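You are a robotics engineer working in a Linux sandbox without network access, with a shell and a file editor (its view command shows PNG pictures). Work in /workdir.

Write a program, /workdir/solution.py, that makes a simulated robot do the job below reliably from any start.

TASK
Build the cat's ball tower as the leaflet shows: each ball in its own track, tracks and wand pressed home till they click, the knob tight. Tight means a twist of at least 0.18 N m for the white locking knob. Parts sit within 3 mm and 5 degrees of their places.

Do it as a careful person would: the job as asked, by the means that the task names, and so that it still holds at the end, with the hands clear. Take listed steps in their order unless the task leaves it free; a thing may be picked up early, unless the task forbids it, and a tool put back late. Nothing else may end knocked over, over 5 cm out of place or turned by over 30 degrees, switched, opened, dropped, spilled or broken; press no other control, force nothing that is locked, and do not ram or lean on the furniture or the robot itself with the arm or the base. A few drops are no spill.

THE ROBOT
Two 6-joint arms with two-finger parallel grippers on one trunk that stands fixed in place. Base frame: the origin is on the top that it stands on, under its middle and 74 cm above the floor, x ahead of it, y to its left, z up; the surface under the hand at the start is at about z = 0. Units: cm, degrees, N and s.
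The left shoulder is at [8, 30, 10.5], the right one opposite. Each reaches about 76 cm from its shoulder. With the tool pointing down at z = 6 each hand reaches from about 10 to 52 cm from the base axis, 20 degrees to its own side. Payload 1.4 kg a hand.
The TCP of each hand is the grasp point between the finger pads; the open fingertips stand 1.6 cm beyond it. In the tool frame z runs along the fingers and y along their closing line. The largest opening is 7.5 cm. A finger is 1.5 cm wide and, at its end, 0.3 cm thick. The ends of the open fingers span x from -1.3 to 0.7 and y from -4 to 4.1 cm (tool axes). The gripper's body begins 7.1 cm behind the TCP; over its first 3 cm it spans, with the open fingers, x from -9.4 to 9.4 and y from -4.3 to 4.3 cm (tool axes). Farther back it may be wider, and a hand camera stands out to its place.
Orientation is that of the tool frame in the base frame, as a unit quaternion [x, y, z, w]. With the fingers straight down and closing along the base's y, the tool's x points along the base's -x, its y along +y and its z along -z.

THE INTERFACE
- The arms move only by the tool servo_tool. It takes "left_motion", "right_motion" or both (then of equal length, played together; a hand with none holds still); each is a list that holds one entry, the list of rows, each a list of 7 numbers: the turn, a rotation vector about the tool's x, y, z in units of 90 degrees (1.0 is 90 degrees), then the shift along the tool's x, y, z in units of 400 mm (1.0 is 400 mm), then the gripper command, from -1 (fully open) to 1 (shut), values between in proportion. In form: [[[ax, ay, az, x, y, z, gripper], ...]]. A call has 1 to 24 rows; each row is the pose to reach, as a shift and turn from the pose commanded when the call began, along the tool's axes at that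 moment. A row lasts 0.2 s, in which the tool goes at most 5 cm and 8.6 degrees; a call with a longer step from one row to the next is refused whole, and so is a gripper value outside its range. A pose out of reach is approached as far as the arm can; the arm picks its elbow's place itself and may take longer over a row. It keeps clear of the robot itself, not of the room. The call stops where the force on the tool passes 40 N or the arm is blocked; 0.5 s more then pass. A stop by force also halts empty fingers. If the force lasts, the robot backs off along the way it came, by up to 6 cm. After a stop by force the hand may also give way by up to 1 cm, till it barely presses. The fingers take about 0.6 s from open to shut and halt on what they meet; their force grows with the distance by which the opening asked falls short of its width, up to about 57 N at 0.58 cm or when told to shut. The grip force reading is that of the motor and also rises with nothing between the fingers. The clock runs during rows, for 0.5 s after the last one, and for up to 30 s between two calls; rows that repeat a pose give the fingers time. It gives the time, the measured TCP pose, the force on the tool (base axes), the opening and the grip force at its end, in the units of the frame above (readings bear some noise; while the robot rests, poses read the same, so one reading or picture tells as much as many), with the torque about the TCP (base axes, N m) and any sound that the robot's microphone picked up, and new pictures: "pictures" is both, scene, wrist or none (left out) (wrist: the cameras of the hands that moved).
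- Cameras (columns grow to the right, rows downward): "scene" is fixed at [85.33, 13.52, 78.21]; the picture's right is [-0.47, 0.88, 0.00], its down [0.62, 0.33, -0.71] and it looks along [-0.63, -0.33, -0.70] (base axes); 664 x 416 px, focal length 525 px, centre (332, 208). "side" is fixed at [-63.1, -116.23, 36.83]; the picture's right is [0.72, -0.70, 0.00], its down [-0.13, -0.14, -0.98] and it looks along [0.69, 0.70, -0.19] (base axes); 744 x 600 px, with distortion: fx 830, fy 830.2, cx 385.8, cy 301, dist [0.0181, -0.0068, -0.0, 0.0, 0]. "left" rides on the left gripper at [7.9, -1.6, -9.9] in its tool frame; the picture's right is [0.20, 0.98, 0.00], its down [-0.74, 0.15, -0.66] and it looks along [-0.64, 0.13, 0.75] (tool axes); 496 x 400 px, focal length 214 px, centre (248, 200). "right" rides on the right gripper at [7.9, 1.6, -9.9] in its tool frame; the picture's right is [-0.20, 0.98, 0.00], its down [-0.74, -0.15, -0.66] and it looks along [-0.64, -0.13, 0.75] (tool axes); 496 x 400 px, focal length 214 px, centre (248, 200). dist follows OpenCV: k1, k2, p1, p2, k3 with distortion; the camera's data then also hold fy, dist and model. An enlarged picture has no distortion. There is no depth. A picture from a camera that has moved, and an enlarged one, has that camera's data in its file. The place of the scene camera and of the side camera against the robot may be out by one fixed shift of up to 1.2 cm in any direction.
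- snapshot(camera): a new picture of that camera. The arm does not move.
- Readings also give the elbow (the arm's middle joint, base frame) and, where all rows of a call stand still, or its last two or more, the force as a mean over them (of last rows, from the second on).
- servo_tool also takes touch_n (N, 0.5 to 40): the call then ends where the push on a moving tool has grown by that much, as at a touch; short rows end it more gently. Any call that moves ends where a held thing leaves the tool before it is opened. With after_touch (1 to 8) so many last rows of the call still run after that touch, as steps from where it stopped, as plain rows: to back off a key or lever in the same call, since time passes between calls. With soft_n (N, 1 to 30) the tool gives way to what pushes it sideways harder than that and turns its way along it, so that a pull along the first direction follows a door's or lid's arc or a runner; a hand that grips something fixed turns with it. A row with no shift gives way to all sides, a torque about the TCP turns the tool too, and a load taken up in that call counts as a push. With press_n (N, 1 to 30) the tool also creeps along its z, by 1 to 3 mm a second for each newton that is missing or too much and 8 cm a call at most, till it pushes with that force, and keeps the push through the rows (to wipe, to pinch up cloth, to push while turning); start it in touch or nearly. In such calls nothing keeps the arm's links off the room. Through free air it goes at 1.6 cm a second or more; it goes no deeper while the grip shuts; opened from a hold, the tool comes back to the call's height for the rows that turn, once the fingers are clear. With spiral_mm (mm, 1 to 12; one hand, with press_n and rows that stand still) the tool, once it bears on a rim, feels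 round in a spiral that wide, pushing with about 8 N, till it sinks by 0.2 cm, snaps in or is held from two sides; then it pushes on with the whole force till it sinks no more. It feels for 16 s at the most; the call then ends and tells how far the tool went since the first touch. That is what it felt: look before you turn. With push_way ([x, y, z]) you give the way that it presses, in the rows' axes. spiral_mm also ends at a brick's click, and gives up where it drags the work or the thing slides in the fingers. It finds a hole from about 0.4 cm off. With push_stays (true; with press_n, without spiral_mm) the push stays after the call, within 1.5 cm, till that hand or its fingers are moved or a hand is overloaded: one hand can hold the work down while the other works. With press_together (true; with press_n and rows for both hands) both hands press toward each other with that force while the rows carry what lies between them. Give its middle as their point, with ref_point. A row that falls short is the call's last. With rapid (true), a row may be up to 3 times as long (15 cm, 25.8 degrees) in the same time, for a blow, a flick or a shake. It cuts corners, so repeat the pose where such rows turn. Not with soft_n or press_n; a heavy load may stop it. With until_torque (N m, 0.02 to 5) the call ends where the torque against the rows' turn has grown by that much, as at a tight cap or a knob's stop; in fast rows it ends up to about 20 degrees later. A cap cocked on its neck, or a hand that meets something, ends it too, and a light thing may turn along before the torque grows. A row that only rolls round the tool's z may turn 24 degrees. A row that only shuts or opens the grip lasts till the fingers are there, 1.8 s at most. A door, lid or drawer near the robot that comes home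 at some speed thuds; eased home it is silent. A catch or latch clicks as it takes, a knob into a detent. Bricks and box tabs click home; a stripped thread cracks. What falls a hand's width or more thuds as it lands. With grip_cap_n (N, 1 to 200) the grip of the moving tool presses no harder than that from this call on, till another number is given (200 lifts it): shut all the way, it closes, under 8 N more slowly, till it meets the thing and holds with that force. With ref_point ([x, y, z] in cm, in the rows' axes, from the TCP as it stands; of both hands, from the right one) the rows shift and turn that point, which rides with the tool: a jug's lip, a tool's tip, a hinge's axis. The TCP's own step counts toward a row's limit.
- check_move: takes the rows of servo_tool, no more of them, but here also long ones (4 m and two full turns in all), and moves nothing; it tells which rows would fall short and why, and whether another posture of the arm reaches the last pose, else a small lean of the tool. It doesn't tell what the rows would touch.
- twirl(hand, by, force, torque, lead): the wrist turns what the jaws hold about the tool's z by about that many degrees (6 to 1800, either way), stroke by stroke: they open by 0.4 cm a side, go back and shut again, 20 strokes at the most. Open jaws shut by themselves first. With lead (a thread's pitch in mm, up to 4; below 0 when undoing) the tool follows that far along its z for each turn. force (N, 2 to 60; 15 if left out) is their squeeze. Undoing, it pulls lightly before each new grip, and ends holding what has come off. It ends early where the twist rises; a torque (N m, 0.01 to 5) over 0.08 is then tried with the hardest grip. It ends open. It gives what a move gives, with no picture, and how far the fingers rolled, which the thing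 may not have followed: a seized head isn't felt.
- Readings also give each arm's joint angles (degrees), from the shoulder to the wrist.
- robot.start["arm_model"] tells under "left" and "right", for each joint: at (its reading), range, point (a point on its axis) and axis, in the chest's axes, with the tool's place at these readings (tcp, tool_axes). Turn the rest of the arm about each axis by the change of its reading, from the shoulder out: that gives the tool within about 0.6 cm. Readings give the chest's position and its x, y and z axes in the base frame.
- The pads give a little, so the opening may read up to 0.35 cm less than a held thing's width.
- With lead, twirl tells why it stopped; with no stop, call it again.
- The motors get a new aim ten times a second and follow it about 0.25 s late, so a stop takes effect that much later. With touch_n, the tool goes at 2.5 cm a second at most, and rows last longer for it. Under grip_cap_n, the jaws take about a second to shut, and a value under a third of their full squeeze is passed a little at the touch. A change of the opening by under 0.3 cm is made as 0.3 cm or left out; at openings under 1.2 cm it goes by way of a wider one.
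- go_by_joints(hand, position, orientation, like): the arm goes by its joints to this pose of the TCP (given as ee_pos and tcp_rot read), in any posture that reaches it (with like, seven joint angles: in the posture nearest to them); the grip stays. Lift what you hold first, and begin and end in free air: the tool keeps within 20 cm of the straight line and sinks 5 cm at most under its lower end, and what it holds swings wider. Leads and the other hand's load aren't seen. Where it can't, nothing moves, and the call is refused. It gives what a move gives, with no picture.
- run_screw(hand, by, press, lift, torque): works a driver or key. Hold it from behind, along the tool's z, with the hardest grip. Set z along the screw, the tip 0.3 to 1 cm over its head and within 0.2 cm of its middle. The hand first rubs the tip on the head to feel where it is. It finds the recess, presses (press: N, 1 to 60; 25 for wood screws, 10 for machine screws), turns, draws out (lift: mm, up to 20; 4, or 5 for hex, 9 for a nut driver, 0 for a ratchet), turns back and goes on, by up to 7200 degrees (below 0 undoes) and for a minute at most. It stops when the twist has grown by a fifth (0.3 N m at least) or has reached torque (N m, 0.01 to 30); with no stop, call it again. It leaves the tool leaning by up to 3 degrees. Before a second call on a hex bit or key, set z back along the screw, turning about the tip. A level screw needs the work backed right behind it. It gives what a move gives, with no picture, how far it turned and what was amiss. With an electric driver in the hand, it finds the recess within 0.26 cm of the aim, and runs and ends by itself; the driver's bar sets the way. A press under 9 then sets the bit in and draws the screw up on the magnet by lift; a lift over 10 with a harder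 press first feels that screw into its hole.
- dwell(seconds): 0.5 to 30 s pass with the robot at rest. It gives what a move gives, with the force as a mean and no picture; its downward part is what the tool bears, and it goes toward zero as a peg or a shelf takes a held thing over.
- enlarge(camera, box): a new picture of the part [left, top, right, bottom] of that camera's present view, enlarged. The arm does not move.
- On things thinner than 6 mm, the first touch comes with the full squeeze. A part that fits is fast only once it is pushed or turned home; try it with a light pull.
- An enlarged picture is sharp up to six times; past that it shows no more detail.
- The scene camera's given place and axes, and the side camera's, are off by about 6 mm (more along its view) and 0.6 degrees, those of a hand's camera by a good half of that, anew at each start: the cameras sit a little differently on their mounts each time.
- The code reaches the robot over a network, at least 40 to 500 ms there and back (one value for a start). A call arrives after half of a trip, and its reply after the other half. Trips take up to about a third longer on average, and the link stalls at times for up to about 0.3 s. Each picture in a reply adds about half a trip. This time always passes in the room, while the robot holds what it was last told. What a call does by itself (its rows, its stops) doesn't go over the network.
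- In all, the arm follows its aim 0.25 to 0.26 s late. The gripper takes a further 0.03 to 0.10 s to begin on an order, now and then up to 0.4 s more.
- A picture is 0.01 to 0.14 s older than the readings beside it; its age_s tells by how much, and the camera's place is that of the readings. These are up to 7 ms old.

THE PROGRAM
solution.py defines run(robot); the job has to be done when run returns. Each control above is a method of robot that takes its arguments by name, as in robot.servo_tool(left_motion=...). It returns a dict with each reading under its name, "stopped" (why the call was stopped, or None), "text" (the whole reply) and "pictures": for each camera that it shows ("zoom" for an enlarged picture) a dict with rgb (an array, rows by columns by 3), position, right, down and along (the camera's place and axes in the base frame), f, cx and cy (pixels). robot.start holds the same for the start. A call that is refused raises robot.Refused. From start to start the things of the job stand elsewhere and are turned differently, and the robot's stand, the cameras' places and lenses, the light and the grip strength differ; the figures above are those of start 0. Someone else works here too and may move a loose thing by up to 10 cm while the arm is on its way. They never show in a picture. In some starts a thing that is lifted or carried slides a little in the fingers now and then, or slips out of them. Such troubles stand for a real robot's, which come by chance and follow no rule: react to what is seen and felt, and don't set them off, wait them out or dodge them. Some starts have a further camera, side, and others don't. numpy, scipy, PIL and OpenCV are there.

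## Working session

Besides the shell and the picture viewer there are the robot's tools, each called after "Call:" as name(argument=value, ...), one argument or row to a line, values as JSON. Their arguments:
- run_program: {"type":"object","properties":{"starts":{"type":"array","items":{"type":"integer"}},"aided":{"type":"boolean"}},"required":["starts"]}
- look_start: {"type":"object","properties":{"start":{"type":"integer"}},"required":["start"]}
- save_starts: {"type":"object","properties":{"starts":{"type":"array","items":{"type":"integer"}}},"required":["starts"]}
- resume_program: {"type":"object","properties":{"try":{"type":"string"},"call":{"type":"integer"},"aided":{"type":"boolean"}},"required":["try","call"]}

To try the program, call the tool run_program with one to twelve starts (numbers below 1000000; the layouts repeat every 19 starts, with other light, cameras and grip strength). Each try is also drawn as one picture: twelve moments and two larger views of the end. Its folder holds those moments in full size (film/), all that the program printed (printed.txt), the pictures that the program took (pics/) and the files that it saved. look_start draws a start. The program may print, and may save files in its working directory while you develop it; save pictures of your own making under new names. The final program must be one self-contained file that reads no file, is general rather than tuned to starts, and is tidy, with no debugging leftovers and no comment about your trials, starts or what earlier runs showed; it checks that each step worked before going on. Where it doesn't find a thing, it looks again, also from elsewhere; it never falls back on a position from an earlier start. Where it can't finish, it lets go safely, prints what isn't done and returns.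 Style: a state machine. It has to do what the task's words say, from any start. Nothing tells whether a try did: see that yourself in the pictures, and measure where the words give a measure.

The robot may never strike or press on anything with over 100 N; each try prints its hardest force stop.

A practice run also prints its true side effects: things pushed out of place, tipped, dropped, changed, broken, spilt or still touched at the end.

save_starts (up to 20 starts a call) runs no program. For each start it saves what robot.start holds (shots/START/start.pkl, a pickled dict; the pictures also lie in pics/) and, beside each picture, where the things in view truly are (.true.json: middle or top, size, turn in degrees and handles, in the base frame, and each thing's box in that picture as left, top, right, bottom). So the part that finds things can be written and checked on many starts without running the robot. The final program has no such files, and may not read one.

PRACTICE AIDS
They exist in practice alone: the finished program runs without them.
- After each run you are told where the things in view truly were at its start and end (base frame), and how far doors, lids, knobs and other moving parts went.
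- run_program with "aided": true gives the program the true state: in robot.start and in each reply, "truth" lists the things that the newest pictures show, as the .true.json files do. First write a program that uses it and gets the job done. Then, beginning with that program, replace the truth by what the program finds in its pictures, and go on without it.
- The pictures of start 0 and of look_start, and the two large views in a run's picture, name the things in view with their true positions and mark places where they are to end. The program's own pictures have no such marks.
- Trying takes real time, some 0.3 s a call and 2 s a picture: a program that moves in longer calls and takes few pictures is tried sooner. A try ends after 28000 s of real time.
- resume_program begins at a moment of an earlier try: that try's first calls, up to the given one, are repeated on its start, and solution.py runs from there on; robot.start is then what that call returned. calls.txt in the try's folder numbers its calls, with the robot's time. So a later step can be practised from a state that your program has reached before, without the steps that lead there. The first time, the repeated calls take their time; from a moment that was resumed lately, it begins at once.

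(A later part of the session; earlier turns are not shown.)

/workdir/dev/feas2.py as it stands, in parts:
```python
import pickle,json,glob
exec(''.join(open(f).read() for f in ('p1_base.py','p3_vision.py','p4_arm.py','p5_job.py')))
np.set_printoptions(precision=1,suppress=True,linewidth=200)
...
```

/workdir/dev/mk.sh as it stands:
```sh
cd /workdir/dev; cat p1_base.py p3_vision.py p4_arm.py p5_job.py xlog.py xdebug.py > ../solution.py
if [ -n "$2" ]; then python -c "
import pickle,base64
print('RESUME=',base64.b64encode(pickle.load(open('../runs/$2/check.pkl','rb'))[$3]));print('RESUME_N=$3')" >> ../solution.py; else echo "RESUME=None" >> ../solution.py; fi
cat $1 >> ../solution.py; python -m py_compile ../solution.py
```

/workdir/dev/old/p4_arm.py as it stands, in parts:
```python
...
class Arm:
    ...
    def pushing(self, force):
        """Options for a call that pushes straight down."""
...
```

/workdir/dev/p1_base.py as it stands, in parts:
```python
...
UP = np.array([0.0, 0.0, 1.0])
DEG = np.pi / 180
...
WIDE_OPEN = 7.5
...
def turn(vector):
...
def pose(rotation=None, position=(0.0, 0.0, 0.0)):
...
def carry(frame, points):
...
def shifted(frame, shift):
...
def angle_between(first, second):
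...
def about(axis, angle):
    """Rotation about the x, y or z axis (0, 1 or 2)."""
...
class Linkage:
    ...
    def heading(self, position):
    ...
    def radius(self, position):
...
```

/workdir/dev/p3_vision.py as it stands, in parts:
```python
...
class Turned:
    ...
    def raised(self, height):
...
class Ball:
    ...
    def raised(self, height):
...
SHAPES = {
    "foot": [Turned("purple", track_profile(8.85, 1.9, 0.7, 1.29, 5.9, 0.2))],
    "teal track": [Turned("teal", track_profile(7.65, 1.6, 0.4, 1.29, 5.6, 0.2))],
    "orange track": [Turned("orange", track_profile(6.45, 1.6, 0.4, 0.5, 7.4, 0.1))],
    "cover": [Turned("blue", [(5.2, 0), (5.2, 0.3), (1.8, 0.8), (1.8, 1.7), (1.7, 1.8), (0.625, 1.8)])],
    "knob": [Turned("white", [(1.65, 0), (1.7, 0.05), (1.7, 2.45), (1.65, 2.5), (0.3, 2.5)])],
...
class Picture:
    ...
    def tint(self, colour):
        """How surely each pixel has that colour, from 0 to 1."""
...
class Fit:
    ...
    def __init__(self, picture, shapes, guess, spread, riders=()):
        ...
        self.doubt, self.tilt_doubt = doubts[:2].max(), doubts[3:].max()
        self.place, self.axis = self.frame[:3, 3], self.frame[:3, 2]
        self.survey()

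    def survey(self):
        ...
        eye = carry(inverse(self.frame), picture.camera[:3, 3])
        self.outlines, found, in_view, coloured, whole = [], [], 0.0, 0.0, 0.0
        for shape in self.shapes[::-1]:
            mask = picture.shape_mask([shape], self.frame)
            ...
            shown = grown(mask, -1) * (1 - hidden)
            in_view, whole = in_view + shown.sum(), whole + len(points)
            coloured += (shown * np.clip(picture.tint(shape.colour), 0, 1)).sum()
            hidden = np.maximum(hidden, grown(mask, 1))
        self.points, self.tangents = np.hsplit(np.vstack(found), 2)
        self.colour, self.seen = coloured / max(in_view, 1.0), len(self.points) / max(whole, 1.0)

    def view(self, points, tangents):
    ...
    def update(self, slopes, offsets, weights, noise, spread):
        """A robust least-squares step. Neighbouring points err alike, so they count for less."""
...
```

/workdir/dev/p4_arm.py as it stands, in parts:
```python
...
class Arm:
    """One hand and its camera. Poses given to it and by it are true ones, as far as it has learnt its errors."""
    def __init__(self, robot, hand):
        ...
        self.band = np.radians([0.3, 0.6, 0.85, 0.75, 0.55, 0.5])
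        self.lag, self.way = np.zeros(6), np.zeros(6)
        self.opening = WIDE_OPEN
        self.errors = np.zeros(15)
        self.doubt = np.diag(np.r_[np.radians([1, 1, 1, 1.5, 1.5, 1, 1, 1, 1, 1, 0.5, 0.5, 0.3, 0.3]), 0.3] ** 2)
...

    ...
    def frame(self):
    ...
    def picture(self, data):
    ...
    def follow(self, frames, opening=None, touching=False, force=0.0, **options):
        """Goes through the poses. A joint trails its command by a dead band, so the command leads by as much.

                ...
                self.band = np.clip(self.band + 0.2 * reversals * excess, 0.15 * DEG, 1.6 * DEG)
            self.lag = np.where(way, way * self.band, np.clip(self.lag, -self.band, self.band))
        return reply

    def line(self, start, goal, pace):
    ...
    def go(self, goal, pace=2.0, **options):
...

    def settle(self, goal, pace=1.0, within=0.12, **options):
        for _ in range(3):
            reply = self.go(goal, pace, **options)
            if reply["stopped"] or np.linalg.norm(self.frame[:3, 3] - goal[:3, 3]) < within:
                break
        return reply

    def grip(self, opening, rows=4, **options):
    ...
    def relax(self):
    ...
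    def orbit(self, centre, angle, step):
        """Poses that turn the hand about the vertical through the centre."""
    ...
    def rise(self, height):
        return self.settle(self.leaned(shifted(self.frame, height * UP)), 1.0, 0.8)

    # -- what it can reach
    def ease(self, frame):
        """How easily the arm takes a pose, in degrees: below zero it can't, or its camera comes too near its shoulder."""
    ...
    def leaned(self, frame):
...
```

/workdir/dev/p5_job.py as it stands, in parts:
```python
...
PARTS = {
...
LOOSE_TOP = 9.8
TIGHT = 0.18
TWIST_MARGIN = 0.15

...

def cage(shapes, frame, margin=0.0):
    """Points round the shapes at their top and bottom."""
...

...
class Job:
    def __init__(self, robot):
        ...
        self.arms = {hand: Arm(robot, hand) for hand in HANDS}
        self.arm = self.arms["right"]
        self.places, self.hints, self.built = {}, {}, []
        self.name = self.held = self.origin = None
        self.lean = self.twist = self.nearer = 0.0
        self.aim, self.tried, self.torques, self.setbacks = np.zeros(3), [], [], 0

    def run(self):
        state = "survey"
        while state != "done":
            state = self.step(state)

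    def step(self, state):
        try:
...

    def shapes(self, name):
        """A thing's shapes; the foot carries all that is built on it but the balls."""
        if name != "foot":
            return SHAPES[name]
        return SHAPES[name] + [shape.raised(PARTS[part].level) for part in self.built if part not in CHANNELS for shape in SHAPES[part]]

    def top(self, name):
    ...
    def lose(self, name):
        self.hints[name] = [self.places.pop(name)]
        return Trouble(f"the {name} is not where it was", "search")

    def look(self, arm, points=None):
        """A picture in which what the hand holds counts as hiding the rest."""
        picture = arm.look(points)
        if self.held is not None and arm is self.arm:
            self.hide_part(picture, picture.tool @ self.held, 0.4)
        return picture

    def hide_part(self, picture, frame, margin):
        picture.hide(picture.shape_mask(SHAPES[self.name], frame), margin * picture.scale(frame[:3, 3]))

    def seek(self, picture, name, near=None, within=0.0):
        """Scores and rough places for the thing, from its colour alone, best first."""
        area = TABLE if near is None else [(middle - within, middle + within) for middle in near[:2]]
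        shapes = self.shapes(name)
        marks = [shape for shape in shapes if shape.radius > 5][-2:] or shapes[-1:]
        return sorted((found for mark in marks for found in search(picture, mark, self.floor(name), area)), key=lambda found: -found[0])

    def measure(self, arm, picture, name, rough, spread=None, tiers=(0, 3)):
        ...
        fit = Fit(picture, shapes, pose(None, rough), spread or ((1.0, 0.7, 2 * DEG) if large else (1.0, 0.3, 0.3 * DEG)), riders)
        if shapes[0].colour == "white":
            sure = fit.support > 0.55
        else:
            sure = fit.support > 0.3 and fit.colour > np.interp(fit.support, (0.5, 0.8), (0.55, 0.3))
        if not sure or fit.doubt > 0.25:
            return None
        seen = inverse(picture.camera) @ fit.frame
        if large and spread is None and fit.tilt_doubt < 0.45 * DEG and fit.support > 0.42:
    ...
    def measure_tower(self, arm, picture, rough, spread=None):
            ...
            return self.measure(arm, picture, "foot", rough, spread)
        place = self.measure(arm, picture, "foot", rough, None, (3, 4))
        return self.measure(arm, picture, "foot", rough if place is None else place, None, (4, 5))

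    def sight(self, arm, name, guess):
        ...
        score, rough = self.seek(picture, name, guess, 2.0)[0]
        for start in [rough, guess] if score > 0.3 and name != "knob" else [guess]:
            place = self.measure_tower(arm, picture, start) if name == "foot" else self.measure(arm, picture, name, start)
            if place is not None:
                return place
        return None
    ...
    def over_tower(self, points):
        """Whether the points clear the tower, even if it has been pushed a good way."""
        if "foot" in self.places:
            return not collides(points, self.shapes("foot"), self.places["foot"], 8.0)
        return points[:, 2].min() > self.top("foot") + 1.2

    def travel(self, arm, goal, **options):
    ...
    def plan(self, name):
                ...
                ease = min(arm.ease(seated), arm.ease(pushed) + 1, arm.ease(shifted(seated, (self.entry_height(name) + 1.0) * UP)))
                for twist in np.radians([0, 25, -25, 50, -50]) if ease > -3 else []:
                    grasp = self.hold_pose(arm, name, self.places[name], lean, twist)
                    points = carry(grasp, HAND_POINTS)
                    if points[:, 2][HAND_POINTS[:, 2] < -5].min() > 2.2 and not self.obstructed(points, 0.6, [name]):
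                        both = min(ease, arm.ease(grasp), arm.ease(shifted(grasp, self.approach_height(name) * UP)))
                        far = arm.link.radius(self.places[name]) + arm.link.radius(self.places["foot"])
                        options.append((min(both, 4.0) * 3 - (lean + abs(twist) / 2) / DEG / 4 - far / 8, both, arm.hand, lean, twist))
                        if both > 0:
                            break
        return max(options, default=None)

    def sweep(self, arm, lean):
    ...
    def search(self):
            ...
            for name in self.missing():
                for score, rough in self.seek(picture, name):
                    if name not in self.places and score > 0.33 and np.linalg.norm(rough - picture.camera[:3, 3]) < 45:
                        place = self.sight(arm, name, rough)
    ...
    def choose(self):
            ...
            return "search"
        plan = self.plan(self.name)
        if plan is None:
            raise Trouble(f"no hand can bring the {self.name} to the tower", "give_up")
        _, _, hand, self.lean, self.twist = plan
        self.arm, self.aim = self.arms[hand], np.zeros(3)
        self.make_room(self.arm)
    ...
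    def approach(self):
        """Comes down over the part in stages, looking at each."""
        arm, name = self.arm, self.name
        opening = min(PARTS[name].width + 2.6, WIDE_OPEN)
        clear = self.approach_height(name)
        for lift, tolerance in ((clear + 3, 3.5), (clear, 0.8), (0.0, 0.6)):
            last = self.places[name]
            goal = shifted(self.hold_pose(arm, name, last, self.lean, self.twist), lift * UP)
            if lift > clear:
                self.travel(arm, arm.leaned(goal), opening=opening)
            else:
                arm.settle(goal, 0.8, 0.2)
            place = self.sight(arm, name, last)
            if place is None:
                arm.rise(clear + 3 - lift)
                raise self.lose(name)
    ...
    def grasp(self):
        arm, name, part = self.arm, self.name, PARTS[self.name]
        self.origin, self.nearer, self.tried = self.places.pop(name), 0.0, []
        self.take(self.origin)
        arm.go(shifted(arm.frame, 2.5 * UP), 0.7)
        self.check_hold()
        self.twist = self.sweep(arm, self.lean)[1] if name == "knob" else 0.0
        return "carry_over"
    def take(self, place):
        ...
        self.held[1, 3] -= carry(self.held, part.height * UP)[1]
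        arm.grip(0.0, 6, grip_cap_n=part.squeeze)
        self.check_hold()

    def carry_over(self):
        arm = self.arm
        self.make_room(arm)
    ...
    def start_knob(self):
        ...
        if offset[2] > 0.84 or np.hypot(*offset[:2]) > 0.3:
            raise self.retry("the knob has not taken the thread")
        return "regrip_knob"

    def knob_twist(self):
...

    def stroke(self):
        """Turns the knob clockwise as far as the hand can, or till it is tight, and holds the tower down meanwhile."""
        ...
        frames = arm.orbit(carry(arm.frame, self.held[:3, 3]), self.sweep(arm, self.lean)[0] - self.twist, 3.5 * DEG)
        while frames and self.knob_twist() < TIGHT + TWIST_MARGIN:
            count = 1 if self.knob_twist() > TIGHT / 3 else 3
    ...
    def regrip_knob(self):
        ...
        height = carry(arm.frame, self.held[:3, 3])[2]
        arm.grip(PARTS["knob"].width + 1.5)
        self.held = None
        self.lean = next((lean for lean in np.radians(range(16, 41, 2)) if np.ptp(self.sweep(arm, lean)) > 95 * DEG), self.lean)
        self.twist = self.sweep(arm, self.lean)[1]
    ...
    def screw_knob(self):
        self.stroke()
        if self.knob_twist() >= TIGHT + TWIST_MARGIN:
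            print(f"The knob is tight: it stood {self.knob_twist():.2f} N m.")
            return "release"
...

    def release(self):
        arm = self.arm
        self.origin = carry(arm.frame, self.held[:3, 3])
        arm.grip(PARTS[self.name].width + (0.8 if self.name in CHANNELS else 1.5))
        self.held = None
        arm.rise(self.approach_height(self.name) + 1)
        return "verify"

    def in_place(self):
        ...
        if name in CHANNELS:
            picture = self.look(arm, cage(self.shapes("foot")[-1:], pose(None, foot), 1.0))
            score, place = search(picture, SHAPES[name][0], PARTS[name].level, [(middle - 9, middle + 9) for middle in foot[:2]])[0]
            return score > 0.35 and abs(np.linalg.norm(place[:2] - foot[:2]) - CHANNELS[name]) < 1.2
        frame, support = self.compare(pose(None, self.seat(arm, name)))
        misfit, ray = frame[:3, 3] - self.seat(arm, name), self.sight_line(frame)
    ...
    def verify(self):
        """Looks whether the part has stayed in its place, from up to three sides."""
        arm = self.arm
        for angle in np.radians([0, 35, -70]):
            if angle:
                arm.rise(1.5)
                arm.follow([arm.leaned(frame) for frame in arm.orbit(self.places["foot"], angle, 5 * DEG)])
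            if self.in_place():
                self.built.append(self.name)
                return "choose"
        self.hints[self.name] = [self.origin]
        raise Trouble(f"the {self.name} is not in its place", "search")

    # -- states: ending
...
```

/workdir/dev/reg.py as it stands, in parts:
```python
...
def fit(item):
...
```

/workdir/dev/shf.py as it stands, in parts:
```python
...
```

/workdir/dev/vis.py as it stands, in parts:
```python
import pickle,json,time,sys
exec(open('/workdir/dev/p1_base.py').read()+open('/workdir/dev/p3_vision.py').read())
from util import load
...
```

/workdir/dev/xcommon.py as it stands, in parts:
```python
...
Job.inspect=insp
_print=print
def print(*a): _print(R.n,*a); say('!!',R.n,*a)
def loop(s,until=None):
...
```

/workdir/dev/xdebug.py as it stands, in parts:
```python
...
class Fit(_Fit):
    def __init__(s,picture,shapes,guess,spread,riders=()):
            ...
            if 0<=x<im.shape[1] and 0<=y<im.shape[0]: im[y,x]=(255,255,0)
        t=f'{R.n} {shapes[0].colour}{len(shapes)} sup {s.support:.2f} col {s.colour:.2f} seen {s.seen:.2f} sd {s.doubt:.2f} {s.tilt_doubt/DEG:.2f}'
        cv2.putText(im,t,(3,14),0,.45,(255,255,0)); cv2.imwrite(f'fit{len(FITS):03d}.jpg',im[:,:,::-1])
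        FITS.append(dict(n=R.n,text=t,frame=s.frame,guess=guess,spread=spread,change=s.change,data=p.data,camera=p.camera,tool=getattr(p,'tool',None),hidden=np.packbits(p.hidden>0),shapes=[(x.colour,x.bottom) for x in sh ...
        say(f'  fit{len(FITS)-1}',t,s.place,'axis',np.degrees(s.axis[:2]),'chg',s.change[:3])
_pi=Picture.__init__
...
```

```bash
cd /workdir/runs; grep -B2 -A1 "reach" 024_start42/say.txt | cut -c1-330 | head -24;  grep -B2 "reach" 024_start39/say.txt | cut -c1-330; grep -A3 "stopped in row" 022_start24/say.txt | cut -c1-400
```

```text
   offset [-0.11 -0.49  1.44] aim [0. 0.] [('teal', [30.3, -6.0, 9.1], 3, -121.0), ('foot', [30.5, -5.6, 3.0], 0, 89.0)]
64 STATE align teal track left 4 0 t 126.9
65    call {} [-0.18 -0.06  1.9 ] [-0.47  1.13] F [-8.5 10.7 -7.2] M [-0.07 -0.01  0.05] gap 4.05 left hand out of reach, approached as far as the arm can: row 4 (row 4: joint 4 at its end (1 is at the shoulder); short by 0.5 cm and 2.0 degrees) [('teal', [30.2, -5.8, 9.4], 0, -121.0), ('foot', [30.5, -5.6, 3.0], 0, 89.0)]
66    call {} [-0.16 -0.05  1.91] [-0.57  1.19] F [-2.5  1.5 -0.9] M [-0.04  0.01  0.05] gap 4.05 left hand out of reach, approached as far as the arm can: row 2 (row 2: joint 4 at its end (1 is at the shoulder); short by 0.3 cm and 1.0 degrees) [('teal', [30.2, -5.8, 9.4], 0, -121.0), ('foot', [30.5, -5.6, 3.0], 0, 89.0)]
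67    call {} [-0.15 -0.03  1.9 ] [-0.57  1.19] F [-0.3 -0.8  0.9] M [-0.03  0.03  0.07] gap 4.05 left hand out of reach, approached as far as the arm can: row 3 (row 3: joint 4 at its end (1 is at the shoulder); short by 0.3 cm and 1.0 degrees) [('teal', [30.2, -5.7, 9.3], 0, -121.0), ('foot', [30.5, -5.6, 3.0], 0, 89.0)]
  fit49 68 teal1 sup 0.74 col 0.93 seen 0.84 sd 0.00 0.06 [29.5  -5.45  6.74] axis [-0.64  0.95] chg [-0.01  0.03 -0.14]
  fit50 68 purple1 sup 0.60 col 0.95 seen 0.16 sd 0.01 0.23 [29.82 -5.27  0.11] axis [ 0.05 -0.03] chg [0.15 0.17 0.03]
   offset [-0.32 -0.17  1.73] aim [0. 0.] [('teal', [30.2, -5.7, 9.3], 0, -121.0), ('foot', [30.5, -5.6, 3.0], 0, 89.0)]
70    call {} [-0.03  0.31  1.19] [ 0.04 -0.03] F [-5.5  6.3 -3.1] M [-0.06 -0.02  0.05] gap 4.05 left hand out of reach, approached as far as the arm can: row 1 (row 1: joint 4 at its end (1 is at the shoulder); short by 0.8 cm and 1.0 degrees) [('teal', [30.6, -5.3, 8.8], 1, -120.0), ('foot', [30.5, -5.6, 3.0], 0, 89.0)]
  fit51 72 teal1 sup 0.73 col 0.93 seen 0.83 sd 0.00 0.07 [29.81 -4.98  6.17] axis [-0.05  0.02] chg [-0.    0.01 -0.04]
  fit52 72 purple1 sup 0.59 col 0.94 seen 0.17 sd 0.01 0.23 [29.79 -5.29  0.15] axis [ 0.03 -0.02] chg [-0.03 -0.02  0.04]
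   offset [0.01 0.31 1.12] aim [0. 0.] [('teal', [30.6, -5.3, 8.8], 1, -120.0), ('foot', [30.5, -5.6, 3.0], 0, 89.0)]
73    call {} [0.02 0.31 1.11] [-0.05  0.02] F [-1.9  3.5 -1.3] M [-0.05  0.03  0.08] gap 4.05 left hand out of reach, approached as far as the arm can: row 1 (row 1: joint 4 at its end (1 is at the shoulder); short by 0.6 cm and 1.0 degrees) [('teal', [30.6, -5.3, 8.8], 1, -120.0), ('foot', [30.5, -5.6, 3.0], 0, 89.0)]
75    call {} [-0.01  0.23  1.23] [-0.16  0.08] F [-7.9 11.1 -7.6] M [-0.06  0.03  0.01] gap 4.05 left hand out of reach, approached as far as the arm can: row 1 (row 1: joint 4 at its end (1 is at the shoulder); short by 0.5 cm and 1.0 degrees) [('teal', [30.6, -5.4, 8.9], 0, -120.0), ('foot', [30.5, -5.6, 3.0], 0, 89.0)]
  fit53 76 teal1 sup 0.74 col 0.93 seen 0.83 sd 0.00 0.07 [29.78 -5.1   6.3 ] axis [-0.17  0.15] chg [-0.01 -0.03  0.03]
122    call {} [ 10.86 -24.43   3.04] [ 0.7 -0.1] F [ 1.1 -1.5  0.2] M [-0.01 -0.02 -0.01] gap 0.0 stopped in row 7 (right hand): the held thing left the tool; the commanded pose is now the measured one [('orange', [35.2, -28.6, 4.1], 0, -99.0), ('foot', [23.7, -4.4, 3.0], 0, 127.0)]
!! 122 carry_over: the orange track is not in the fingers
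122 STATE let_go orange track right 0 0 t 230.7
124 STATE choose orange track right 0 0 t 234.7
```

```bash
cd /workdir/dev; cp p3_vision.py old/p3_vision_run024.py; cp p4_arm.py old/p4_arm_run024.py; python - <<'EOF'
def sub(fn,pairs):
    t=open(fn).read()
    for a,b in pairs:
        assert t.count(a)==1,(fn,t.count(a),a)
        t=t.replace(a,b)
    open(fn,'w').write(t)

sub('p3_vision.py',[
('''            coloured += (shown * np.clip(picture.tint(shape.colour), 0, 1)).sum()
''','''            coloured += (shown * (picture.hsv[..., 1] < 0.35 if shape.colour == "white" else picture.tint(shape.colour))).sum()
'''),
('''            in_view, whole = in_view + shown.sum(), whole + len(points)
''','''            in_view += shown.sum()
'''),
('''        self.outlines, found, in_view, coloured, whole = [], [], 0.0, 0.0, 0.0
''','''        self.outlines, found, in_view, coloured = [], [], 0.0, 0.0
'''),
('''        self.colour, self.seen = coloured / max(in_view, 1.0), len(self.points) / max(whole, 1.0)
''','''        self.colour = coloured / max(in_view, 1.0)
'''),
('''        self.place, self.axis = self.frame[:3, 3], self.frame[:3, 2]
''',''),
])

sub('p4_arm.py',[
('''        self.lag, self.way = np.zeros(6), np.zeros(6)
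        self.opening = WIDE_OPEN
''','''        self.lag, self.way, self.surplus = np.zeros(6), np.zeros(6), np.zeros(6)
        self.opening = WIDE_OPEN
'''),
('''            self.lag = np.where(way, way * self.band, np.clip(self.lag, -self.band, self.band))
        return reply
''','''            usual = np.where(way, way * self.band, np.clip(self.lag, -self.band, self.band))
            self.lag, self.surplus = usual, self.surplus + self.lag - usual
        return reply
'''),
('''    def settle(self, goal, pace=1.0, within=0.12, **options):
        for _ in range(3):
            reply = self.go(goal, pace, **options)
            if reply["stopped"] or np.linalg.norm(self.frame[:3, 3] - goal[:3, 3]) < within:
                break
        return reply
''','''    def settle(self, goal, pace, within):
        """Goes to the goal and makes up what is missing. Tells whether the way was free; if not, it stops pushing."""
        self.surplus = np.zeros(6)
        for attempt in range(3):
            reply = self.go(goal, pace)
            miss = np.linalg.norm(self.frame[:3, 3] - goal[:3, 3])
            if reply["stopped"] or miss < within:
                return not reply["stopped"]
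            if attempt and miss > within + 0.5 and "out of reach" not in reply["text"]:
                self.lag = self.lag + self.surplus
                self.relax()
                return False
        return True
'''),
('''        return self.settle(self.leaned(shifted(self.frame, height * UP)), 1.0, 0.8)
''','''        self.settle(self.leaned(shifted(self.frame, height * UP)), 1.0, 0.8)
'''),
])

sub('p5_job.py',[
('''        self.name = self.held = self.origin = None
        self.lean = self.twist = self.nearer = 0.0
        self.aim, self.tried, self.torques, self.setbacks = np.zeros(3), [], [], 0
''','''        self.name = self.held = self.origin = self.fastened = None
        self.lean = self.twist = self.nearer = 0.0
        self.aim, self.tried, self.barred, self.torques, self.setbacks = np.zeros(3), [], [], [], 0
'''),
('''    def shapes(self, name):
        """A thing's shapes; the foot carries all that is built on it but the balls."""
        if name != "foot":
            return SHAPES[name]
        return SHAPES[name] + [shape.raised(PARTS[part].level) for part in self.built if part not in CHANNELS for shape in SHAPES[part]]
''','''    def shapes(self, name):
        """A thing's shapes; the foot carries all that is built on it."""
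        return stack(self.built) if name == "foot" else SHAPES[name]
'''),
('''def cage(shapes, frame, margin=0.0):''','''def stack(names):
    """The shapes of the foot and of these parts on it, but for the balls."""
    return SHAPES["foot"] + [shape.raised(PARTS[name].level) for name in names if name not in CHANNELS for shape in SHAPES[name]]


def cage(shapes, frame, margin=0.0):'''),
('''        return Trouble(f"the {name} is not where it was", "search")
''','''        return Trouble(f"the {name} is not where it was", "search")

    def doubt_places(self):
        """After a knock or a fall any thing may have moved, so each is to be found again."""
        self.hints.update({name: [place] for name, place in self.places.items()})
        self.places.clear()

    def lies_home(self, place):
        """Whether the part, seen at that place, is in its channel or on its seat."""
        offset = place - self.places["foot"] - PARTS[self.name].level * UP
        return abs(np.hypot(*offset[:2]) - CHANNELS.get(self.name, 0.0)) < 1.2 and abs(offset[2]) < 0.9
'''),
('''        """Scores and rough places for the thing, from its colour alone, best first."""
        area = TABLE if near is None else [(middle - within, middle + within) for middle in near[:2]]
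        shapes = self.shapes(name)
        marks = [shape for shape in shapes if shape.radius > 5][-2:] or shapes[-1:]
        return sorted((found for mark in marks for found in search(picture, mark, self.floor(name), area)), key=lambda found: -found[0])
''','''        """Scores and rough places for the thing, from its colour alone, best first: on the table, or near a place."""
        area, floor = (TABLE, self.floor(name)) if near is None else ([(middle - within, middle + within) for middle in near[:2]], near[2])
        shapes = self.shapes(name)
        marks = [shape for shape in shapes if shape.radius > 5][-2:] or shapes[-1:]
        return sorted((found for mark in marks for found in search(picture, mark, floor, area)), key=lambda found: -found[0])

    def seek_on_tower(self, picture):
        return self.seek(picture, self.name, self.places["foot"] + PARTS[self.name].level * UP, CHANNELS.get(self.name, 0.0) + 2)
'''),
('''        if shapes[0].colour == "white":
            sure = fit.support > 0.55
        else:
            sure = fit.support > 0.3 and fit.colour > np.interp(fit.support, (0.5, 0.8), (0.55, 0.3))
        if not sure or fit.doubt > 0.25:
            return None
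''','''        if fit.support < (0.37 if large else 0.43) or fit.colour < np.interp(fit.support, (0.5, 0.8), (0.55, 0.3)) or fit.doubt > 0.25:
            return None
'''),
('''        place = self.measure(arm, picture, "foot", rough, None, (3, 4))
        return self.measure(arm, picture, "foot", rough if place is None else place, None, (4, 5))
''','''        by_cover = self.measure(arm, picture, "foot", rough, None, (3, 4))
        by_knob = self.measure(arm, picture, "foot", rough if by_cover is None else by_cover, None, (4, 5))
        return by_cover if by_knob is None else by_knob
'''),
('''        for start in [rough, guess] if score > 0.3 and name != "knob" else [guess]:
            place = self.measure_tower(arm, picture, start) if name == "foot" else self.measure(arm, picture, name, start)
            if place is not None:
''','''        trials = [(rough, None), (guess, None), (rough, ASKEW)] if score > 0.3 and name != "knob" else [(guess, None)]
        for start, spread in trials:
            place = self.measure_tower(arm, picture, start) if name == "foot" else self.measure(arm, picture, name, start, spread)
            if place is not None:
'''),
('''TIGHT = 0.18
''','''ASKEW = (1.3, 1.2, 4.5 * DEG)
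TIGHT = 0.18
'''),
('''        """Whether the points clear the tower, even if it has been pushed a good way."""
        if "foot" in self.places:
            return not collides(points, self.shapes("foot"), self.places["foot"], 8.0)
        return points[:, 2].min() > self.top("foot") + 1.2
''','''        """Whether the points clear the tower, even if it has been pushed a good way or bears the missing part."""
        tower = stack(self.built + [name for name in self.missing() if name == self.name])
        if "foot" in self.places:
            return not collides(points, tower, self.places["foot"], 8.0)
        return points[:, 2].min() > tower[-1].top + 1.2
'''),
('''                for twist in np.radians([0, 25, -25, 50, -50]) if ease > -3 else []:
                    grasp = self.hold_pose(arm, name, self.places[name], lean, twist)
                    points = carry(grasp, HAND_POINTS)
                    if points[:, 2][HAND_POINTS[:, 2] < -5].min() > 2.2 and not self.obstructed(points, 0.6, [name]):
                        both = min(ease, arm.ease(grasp), arm.ease(shifted(grasp, self.approach_height(name) * UP)))
                        far = arm.link.radius(self.places[name]) + arm.link.radius(self.places["foot"])
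                        options.append((min(both, 4.0) * 3 - (lean + abs(twist) / 2) / DEG / 4 - far / 8, both, arm.hand, lean, twist))
                        if both > 0:
                            break
        return max(options, default=None)
''','''                for twist in np.radians([0, 25, -25, 50, -50, 80, -80]) if ease > -3 else []:
                    grasp = self.hold_pose(arm, name, self.places[name], lean, twist)
                    points = carry(grasp, HAND_POINTS)
                    crowding = sum(self.obstructed(points, margin, [name]) for margin in (0.6, 0.0, -0.5))
                    if points[:, 2][HAND_POINTS[:, 2] < -5].min() > 2.2 and crowding < 3:
                        both = min(ease, arm.ease(grasp), arm.ease(shifted(grasp, self.approach_height(name) * UP)))
                        far = arm.link.radius(self.places[name]) + arm.link.radius(self.places["foot"])
                        failures = sum(abs(line @ grasp[:3, 1]) > 0.8 for part, line in self.barred if part == name)
                        merit = min(both, 6.0) * 3 - (lean + abs(twist) / 2) / DEG / 4 - far / 8 - 15 * (crowding + 2 * failures)
                        options.append((merit, arm.hand, lean, twist))
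                        if both > 0 and not crowding + failures:
                            break
        return max(options)[1:] if options else None
'''),
('''                for score, rough in self.seek(picture, name):
                    if name not in self.places and score > 0.33''','''                on_tower = self.seek_on_tower(picture)[:1] if name == self.name and "foot" in self.places else []
                for score, rough in on_tower + self.seek(picture, name):
                    if name not in self.places and score > 0.33'''),
('''        plan = self.plan(self.name)
        if plan is None:
            raise Trouble(f"no hand can bring the {self.name} to the tower", "give_up")
        _, _, hand, self.lean, self.twist = plan
''','''        if not self.lies_home(self.places[self.name]):
            self.fastened = None
        elif self.name in CHANNELS or self.fastened == self.name and (self.name != "knob" or self.knob_tight()):
            del self.places[self.name]
            self.built.append(self.name)
            return "choose"
        plan = self.plan(self.name)
        if plan is None:
            raise Trouble(f"no hand can bring the {self.name} to the tower", "give_up")
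        hand, self.lean, self.twist = plan
'''),
('''            else:
                arm.settle(goal, 0.8, 0.2)
            place = self.sight(arm, name, last)
''','''            elif not arm.settle(goal, 0.8, 0.2):
                self.barred.append((name, goal[:3, 1]))
                arm.rise(clear + 3 - lift)
                self.doubt_places()
                raise Trouble(f"something is in the way to the {name}", "search")
            place = self.sight(arm, name, last)
'''),
('''        self.take(self.origin)
        arm.go(''','''        self.take(self.origin)
        if self.fastened == name:
            return "regrip_knob"
        arm.go('''),
('''        arm, name, part = self.arm, self.name, PARTS[self.name]
        self.origin, self.nearer''','''        arm, name = self.arm, self.name
        self.origin, self.nearer'''),
('''        arm.grip(0.0, 6, grip_cap_n=part.squeeze)
        self.check_hold()
''','''        arm.grip(0.0, 6, grip_cap_n=part.squeeze)
        if not self.holding():
            self.barred.append((self.name, goal[:3, 1]))
            raise Trouble(f"the fingers have missed the {self.name}", "let_go")
'''),
('''            raise self.retry("the knob has not taken the thread")
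''','''            raise self.retry("the knob has not taken the thread")
        self.fastened = "knob"
'''),
('''    def stroke(self):''','''    def knob_tight(self):
        return self.knob_twist() >= TIGHT + TWIST_MARGIN

    def stroke(self):'''),
('''        while frames and self.knob_twist() < TIGHT + TWIST_MARGIN:''','''        while frames and not self.knob_tight():'''),
('''        if self.knob_twist() >= TIGHT + TWIST_MARGIN:
            print''','''        if self.knob_tight():
            print'''),
('''        arm.grip(PARTS["knob"].width + 1.5)
        self.held = None
''','''        self.open_hand(1.5)
'''),
('''    def release(self):
        arm = self.arm
        self.origin = carry(arm.frame, self.held[:3, 3])
        arm.grip(PARTS[self.name].width + (0.8 if self.name in CHANNELS else 1.5))
        self.held = None
        arm.rise(self.approach_height(self.name) + 1)
        return "verify"
''','''    def open_hand(self, play):
        """Lets go of the part, and remembers where."""
        self.hints[self.name] = [carry(self.arm.frame, self.held[:3, 3])]
        self.held = None
        self.arm.grip(PARTS[self.name].width + play)

    def release(self):
        self.open_hand(0.8 if self.name in CHANNELS else 1.5)
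        self.fastened = self.name
        self.arm.rise(self.approach_height(self.name) + 1 if self.name in CHANNELS else 2.0)
        return "verify"
'''),
('''            picture = self.look(arm, cage(self.shapes("foot")[-1:], pose(None, foot), 1.0))
            score, place = search(picture, SHAPES[name][0], PARTS[name].level, [(middle - 9, middle + 9) for middle in foot[:2]])[0]
            return score > 0.35 and abs(np.linalg.norm(place[:2] - foot[:2]) - CHANNELS[name]) < 1.2
''','''            score, place = self.seek_on_tower(self.look(arm, cage(self.shapes("foot")[-1:], pose(None, foot), 1.0)))[0]
            return score > 0.35 and self.lies_home(place)
'''),
('''        """Looks whether the part has stayed in its place, from up to three sides."""
        arm = self.arm
        for angle in np.radians([0, 35, -70]):
            if angle:
                arm.rise(1.5)
                arm.follow([arm.leaned(frame) for frame in arm.orbit(self.places["foot"], angle, 5 * DEG)])
            if self.in_place():
                self.built.append(self.name)
                return "choose"
        self.hints[self.name] = [self.origin]
        raise Trouble(f"the {self.name} is not in its place", "search")
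''','''        if not self.in_place():
            raise Trouble(f"the {self.name} is not seen in its place", "search")
        self.built.append(self.name)
        return "choose"
'''),
('''        arm, name = self.arm, self.name
        if self.held is not None:
            self.hints[name] = [carry(arm.frame, self.held[:3, 3])]
            if self.holding():
                self.travel(arm, arm.leaned(self.upright_at(self.origin + 3 * UP)))
                arm.go(self.upright_at(self.origin - 0.5 * UP), 0.3, touch_n=6)
                self.hints[name] = [self.origin]
            arm.grip(min(PARTS[name].width + 1.5, WIDE_OPEN))
            self.held = None
        arm.rise(4.0)
        return "choose"
''','''        arm = self.arm
        if self.held is not None:
            if not self.holding():
                self.doubt_places()
            elif self.fastened != self.name:
                self.travel(arm, arm.leaned(self.upright_at(self.origin + 3 * UP)))
                arm.go(self.upright_at(self.origin - 0.5 * UP), 0.3, touch_n=6)
            self.open_hand(1.5)
            self.hints[self.name].append(self.hints[self.name][0] * [1, 1, 0])
        arm.rise(4.0)
        return "choose"
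'''),
])
sub('xdebug.py',[(" seen {s.seen:.2f}"," seen {len(s.points)/100:.2f}"),("s.place,'axis',np.degrees(s.axis[:2])","s.frame[:3,3],'axis',np.degrees(s.frame[:2,2])")])
EOF
grep -n "\.place\b\|\.axis\b\|\.seen\b" p*.py vis.py reg.py refit.py shf.py; grep -n "settle(" p5_job.py
```

```text
refit.py:20:        t=time.time(); F=refit(sys.argv[1],i); ims.append(draw(F)); print(i,'sup %.2f col %.2f sd %.2f %.2f'%(F.support,F.colour,F.doubt,F.tilt_doubt/DEG),F.place,np.degrees(F.axis[:2]),F.change[:3],'%.1fs'%(time.time()-t))
shf.py:4:    F=fit(its[i]); print(i,'sup %.2f col %.2f sd %.2f %.2f'%(F.support,F.colour,F.doubt,F.tilt_doubt/DEG),F.place,np.degrees(F.axis[:2]),F.change[:3]); ims.append(draw(F,1.6))
435:            elif not arm.settle(goal, 0.8, 0.2):
466:            arm.settle(goal, 0.5, 0.15)
485:            self.arm.settle(self.over_seat(entry + lift), 0.5, 0.12)
498:        self.arm.settle(self.over_seat(self.entry_height(self.name) + 0.8), 0.4, 0.3)
533:            arm.settle(self.over_seat(entry + 0.35), 0.3, 0.1)
```

```bash
cd /workdir/dev; cat > sub.py <<'EOF'
def sub(fn,pairs):
    t=open(fn).read()
    for a,b in pairs:
        assert t.count(a)==1,(fn,t.count(a),a)
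        t=t.replace(a,b)
    open(fn,'w').write(t)
EOF
python - <<'EOF'
from sub import sub
sub('p5_job.py',[
('''            place = self.measure_tower(arm, picture, start) if name == "foot" else self.measure(arm, picture, name, start, spread)
''','''            place = self.measure_tower(arm, picture, start, spread) if name == "foot" else self.measure(arm, picture, name, start, spread)
'''),
('''    def open_hand(self, play):
        """Lets go of the part, and remembers where."""
        self.hints[self.name] = [carry(self.arm.frame, self.held[:3, 3])]
        self.held = None
''','''    def note_fastened(self):
        self.fastened, self.hints[self.name] = self.name, [self.seat(self.arm, self.name)]

    def open_hand(self, play):
        self.held = None
'''),
('''        self.open_hand(0.8 if self.name in CHANNELS else 1.5)
        self.fastened = self.name
''','''        self.note_fastened()
        self.open_hand(0.8 if self.name in CHANNELS else 1.5)
'''),
('''        self.fastened = "knob"
''','''        self.note_fastened()
'''),
('''            self.open_hand(1.5)
            self.hints[self.name].append(self.hints[self.name][0] * [1, 1, 0])
''','''            self.hints[self.name] = [carry(arm.frame, self.held[:3, 3]) * [1, 1, 0], self.origin]
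            self.open_hand(1.5)
'''),
])
for f in('refit.py','shf.py'):
    t=open(f).read().replace('F.place','F.frame[:3,3]').replace('F.axis[:2]','F.frame[:2,2]'); open(f,'w').write(t)
EOF
cat > x9.py <<'EOF'
def main(s):
    loop(s,'choose')
    name=J.name='wand'
    hand,J.lean,J.twist=J.plan(name); J.arm=a=J.arms[hand]; J.make_room(a); J.approach()
    def tell(t):
        R.snapshot(camera=hand); print(t,'lean %.0f'%(angle_between(a.frame[:3,2],-UP)/DEG),'gap',a.gap,R.state[hand+'_grasp_force'],tr('wand')[0][1:])
    def tilt(d,pace=2.0):
        across=about(2,a.link.heading(a.frame[:3,3]))[:,1]
        a.go(pose(turn(-d*DEG*across)@a.frame[:3,:3],a.frame[:3,3]),pace)
    J.origin=J.places.pop(name)
    a.settle(J.hold_pose(a,name,J.origin,J.lean,J.twist),0.5,0.15)
    a.grip(0.0,20,grip_cap_n=1); tell('grip')
    a.go(shifted(a.frame,5*UP),0.7); tell('lift')
    for d in (25,25,20): tilt(d); tell('tilt')
    for d in (-35,-35): tilt(d); tell('back')
    tilt(70); tell('again')
    for k in range(2):
        f=a.frame; a.follow([shifted(f,z*UP) for z in (3,0,3,0,3,0,3,0)]); tell('shake')
    for cap in (2,4,8):
        tilt(-70); a.grip(0.0,10,grip_cap_n=cap); tell(f'cap {cap}'); tilt(70); tell('tilted')
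EOF
sh mk.sh "xcommon.py x9.py"
```

```text
(no output)
```

Call:
run_program(
  starts=[100,103],
  aided=true,
)

```text
start 100: the program ran to its end; ended at 135 s after 69 calls; force stops 5, the hardest at 52 N; side effects: bt tray b is still touched; bt wand is still touched; picture: runs/027_start100/film.png
truly, at the start (base frame, cm): purple track foot middle [23.7, -4.4, 3.0], turned 127.0 degrees; yellow track ball middle [20.9, -32.7, 2.2], turned -95.0 degrees; pink track ball middle [20.3, -40.7, 2.2], turned -95.0 degrees; green track ball middle [21.6, -24.8, 2.2], turned -95.0 degrees; blue track cover middle [36.2, 34.5, 1.3], turned -92.0 degrees; teal track middle [23.0, 25.4, 3.2], turned -92.0 degrees; orange track middle [34.8, -28.9, 4.1], turned -95.0 degrees; white locking knob middle [29.2, -41.5, 1.7], turned -95.0 degrees; red teaser wand middle [38.7, -42.7, 5.2], turned -95.0 degrees; white track tray middle [28.1, 28.8, 0.6], turned -92.0 degrees; purple t-shirt middle [59.2, 43.8, 4.4], its own corners (two of the hem, then the upper outer ends) [[49.8, 43.0, 0.3], [60.2, 45.6, 0.2], [51.1, 30.9, 1.2], [52.3, 49.7, 0.1]], the middle of its top edge [70.2, 40.6, 0.5], 12% lying open; grey ball tray middle [30.4, -33.5, 0.9], turned -95.0 degrees; teal lever tray middle [55.0, 45.4, -13.9], turned -90.0 degrees; ball tower leaflet middle [57.8, -6.0, 13.3], turned -87.0 degrees
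truly, at the end (base frame, cm): purple track foot middle [23.7, -4.4, 3.0], turned 127.0 degrees; yellow track ball middle [21.9, -33.0, 2.1], turned -94.0 degrees; pink track ball middle [21.3, -41.0, 2.1], turned -94.0 degrees; green track ball middle [22.5, -25.0, 2.1], turned -94.0 degrees; blue track cover middle [36.2, 34.5, 1.3], turned -92.0 degrees; teal track middle [23.0, 25.4, 3.2], turned -92.0 degrees; orange track middle [35.8, -29.0, 4.1], turned -94.0 degrees; white locking knob middle [30.3, -41.7, 1.6], turned -94.0 degrees; red teaser wand middle [36.2, -40.9, 4.4], turned -94.0 degrees; grey ball tray middle [31.4, -33.7, 0.8], turned -94.0 degrees; white track tray middle [28.1, 28.8, 0.6], turned -92.0 degrees; ball tower leaflet middle [57.8, -6.0, 13.3], turned -87.0 degrees
36 grip lean 32 gap 2.33 5.2 ([38.7, -42.7, 5.2], 0, -95.0)
38 lift lean 32 gap 2.33 5.4 ([38.6, -42.7, 9.6], 2, -95.0)
40 tilt lean 57 gap 2.33 5.4 ([39.8, -43.2, 10.2], 23, -96.0)
42 tilt lean 82 gap 2.33 5.4 ([40.9, -43.6, 11.1], 48, -100.0)
44 tilt lean 97 gap 2.33 5.7 ([41.7, -43.7, 11.6], 64, -104.0)
46 back lean 63 gap 2.33 4.8 ([40.4, -43.4, 10.7], 30, -97.0)
48 back lean 28 gap 2.33 5.6 ([38.6, -42.7, 10.2], 5, -94.0)
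50 again lean 92 gap 2.33 5.6 ([41.5, -43.5, 9.4], 58, -102.0)
52 shake lean 90 gap 2.33 5.0 ([41.4, -43.5, 9.0], 57, -101.0)
54 shake lean 88 gap 2.33 5.3 ([41.6, -43.4, 8.5], 55, -101.0)
57 cap 2 lean 17 gap 2.33 5.3 ([38.0, -42.2, 6.6], 16, -95.0)
59 tilted lean 80 gap 2.3 5.2 ([38.8, -42.2, 5.4], 2, -93.0)
62 cap 4 lean 10 gap 2.3 4.4 ([35.6, -41.0, 7.1], 69, -105.0)
64 tilted lean 75 gap 2.3 4.7 ([36.4, -40.9, 4.7], 31, -93.0)
67 cap 8 lean 10 gap 2.3 4.8 ([35.4, -40.9, 8.6], 96, -113.0)
69 tilted lean 74 gap 2.3 5.7 ([36.2, -40.9, 4.4], 35, -94.0)

start 103: the program ran to its end; ended at 130 s after 67 calls; force stops 0; side effects: bt wand is still touched; picture: runs/027_start103/film.png
truly, at the start (base frame, cm): purple track foot middle [28.7, 11.6, 3.0], turned 124.0 degrees; yellow track ball middle [18.7, -15.5, 2.2], turned -91.0 degrees; pink track ball middle [18.6, -23.5, 2.2], turned -91.0 degrees; green track ball middle [18.8, -7.5, 2.2], turned -91.0 degrees; blue track cover middle [38.9, 46.2, 1.3], turned -92.0 degrees; teal track middle [25.7, 37.3, 3.2], turned -92.0 degrees; orange track middle [32.2, -10.6, 4.1], turned -91.0 degrees; white locking knob middle [27.6, -23.6, 1.7], turned -91.0 degrees; red teaser wand middle [37.1, -24.2, 5.2], turned -91.0 degrees; white track tray middle [30.9, 40.6, 0.6], turned -92.0 degrees; grey ball tray middle [28.2, -15.6, 0.9], turned -91.0 degrees; ball tower leaflet middle [58.4, 14.3, 13.3], turned -90.0 degrees; purple t-shirt middle [59.2, 63.8, 4.4], its own corners (two of the hem, then the upper outer ends) [[49.8, 63.0, 0.3], [60.2, 65.6, 0.2], [51.1, 50.9, 1.2], [52.3, 69.7, 0.1]], the middle of its top edge [70.2, 60.6, 0.5], 12% lying open; model tower middle [83.0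, 33.0, 0.6], turned -172.0 degrees
truly, at the end (base frame, cm): purple track foot middle [28.7, 11.6, 3.0], turned 124.0 degrees; yellow track ball middle [18.7, -15.5, 2.2], turned -91.0 degrees; pink track ball middle [18.6, -23.5, 2.2], turned -91.0 degrees; green track ball middle [18.8, -7.5, 2.2], turned -91.0 degrees; blue track cover middle [38.9, 46.2, 1.3], turned -92.0 degrees; teal track middle [25.7, 37.3, 3.2], turned -92.0 degrees; orange track middle [32.2, -10.6, 4.1], turned -91.0 degrees; white locking knob middle [27.6, -23.6, 1.7], turned -91.0 degrees; red teaser wand middle [38.6, -23.8, 10.4], turned -87.0 degrees; grey ball tray middle [28.2, -15.6, 0.9], turned -91.0 degrees; white track tray middle [30.9, 40.6, 0.6], turned -92.0 degrees; ball tower leaflet middle [58.4, 14.3, 13.3], turned -90.0 degrees
34 grip lean 40 gap 2.31 5.3 ([37.1, -24.2, 5.2], 0, -91.0)
36 lift lean 40 gap 2.34 5.7 ([37.1, -24.1, 10.0], 1, -91.0)
38 tilt lean 65 gap 2.31 5.0 ([38.1, -23.9, 10.9], 24, -89.0)
40 tilt lean 90 gap 2.31 5.4 ([39.0, -23.6, 11.6], 49, -86.0)
42 tilt lean 90 gap 2.31 5.6 ([39.1, -23.7, 11.7], 49, -86.0)
44 back lean 54 gap 2.31 5.6 ([37.1, -24.0, 9.0], 13, -89.0)
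46 back lean 19 gap 2.31 5.7 ([35.5, -24.2, 8.9], 22, -90.0)
48 again lean 87 gap 2.31 5.4 ([38.6, -23.7, 10.4], 46, -86.0)
50 shake lean 87 gap 2.31 5.0 ([38.6, -23.7, 10.4], 46, -86.0)
52 shake lean 86 gap 2.31 5.1 ([38.4, -23.8, 10.0], 46, -86.0)
55 cap 2 lean 18 gap 2.31 5.4 ([35.5, -24.2, 9.1], 23, -90.0)
57 tilted lean 87 gap 2.31 5.7 ([38.6, -23.7, 10.5], 46, -86.0)
60 cap 4 lean 18 gap 2.31 5.7 ([35.5, -24.3, 9.1], 23, -90.0)
62 tilted lean 87 gap 2.31 5.4 ([38.6, -23.8, 10.5], 46, -87.0)
65 cap 8 lean 18 gap 2.31 5.2 ([35.5, -24.3, 9.1], 23, -91.0)
67 tilted lean 87 gap 2.31 5.5 ([38.6, -23.8, 10.4], 46, -87.0)
```

```bash
cd /workdir/dev; python - <<'EOF'
from sub import sub
sub('xcommon.py',[('''_print=print
''','''_settle=Arm.settle
def settle(s,goal,pace,within):
    n=R.n; ok=_settle(s,goal,pace,within); miss=np.linalg.norm(s.frame[:3,3]-goal[:3,3])
    if not ok or miss>within+0.1: say('   SETTLE',R.n,R.tag,ok,'calls',R.n-n,'miss %.2f within %.2f'%(miss,within))
    return ok
Arm.settle=settle
_print=print
''')])
EOF
sh mk.sh xcommon.py
```

```text
(no output)
```

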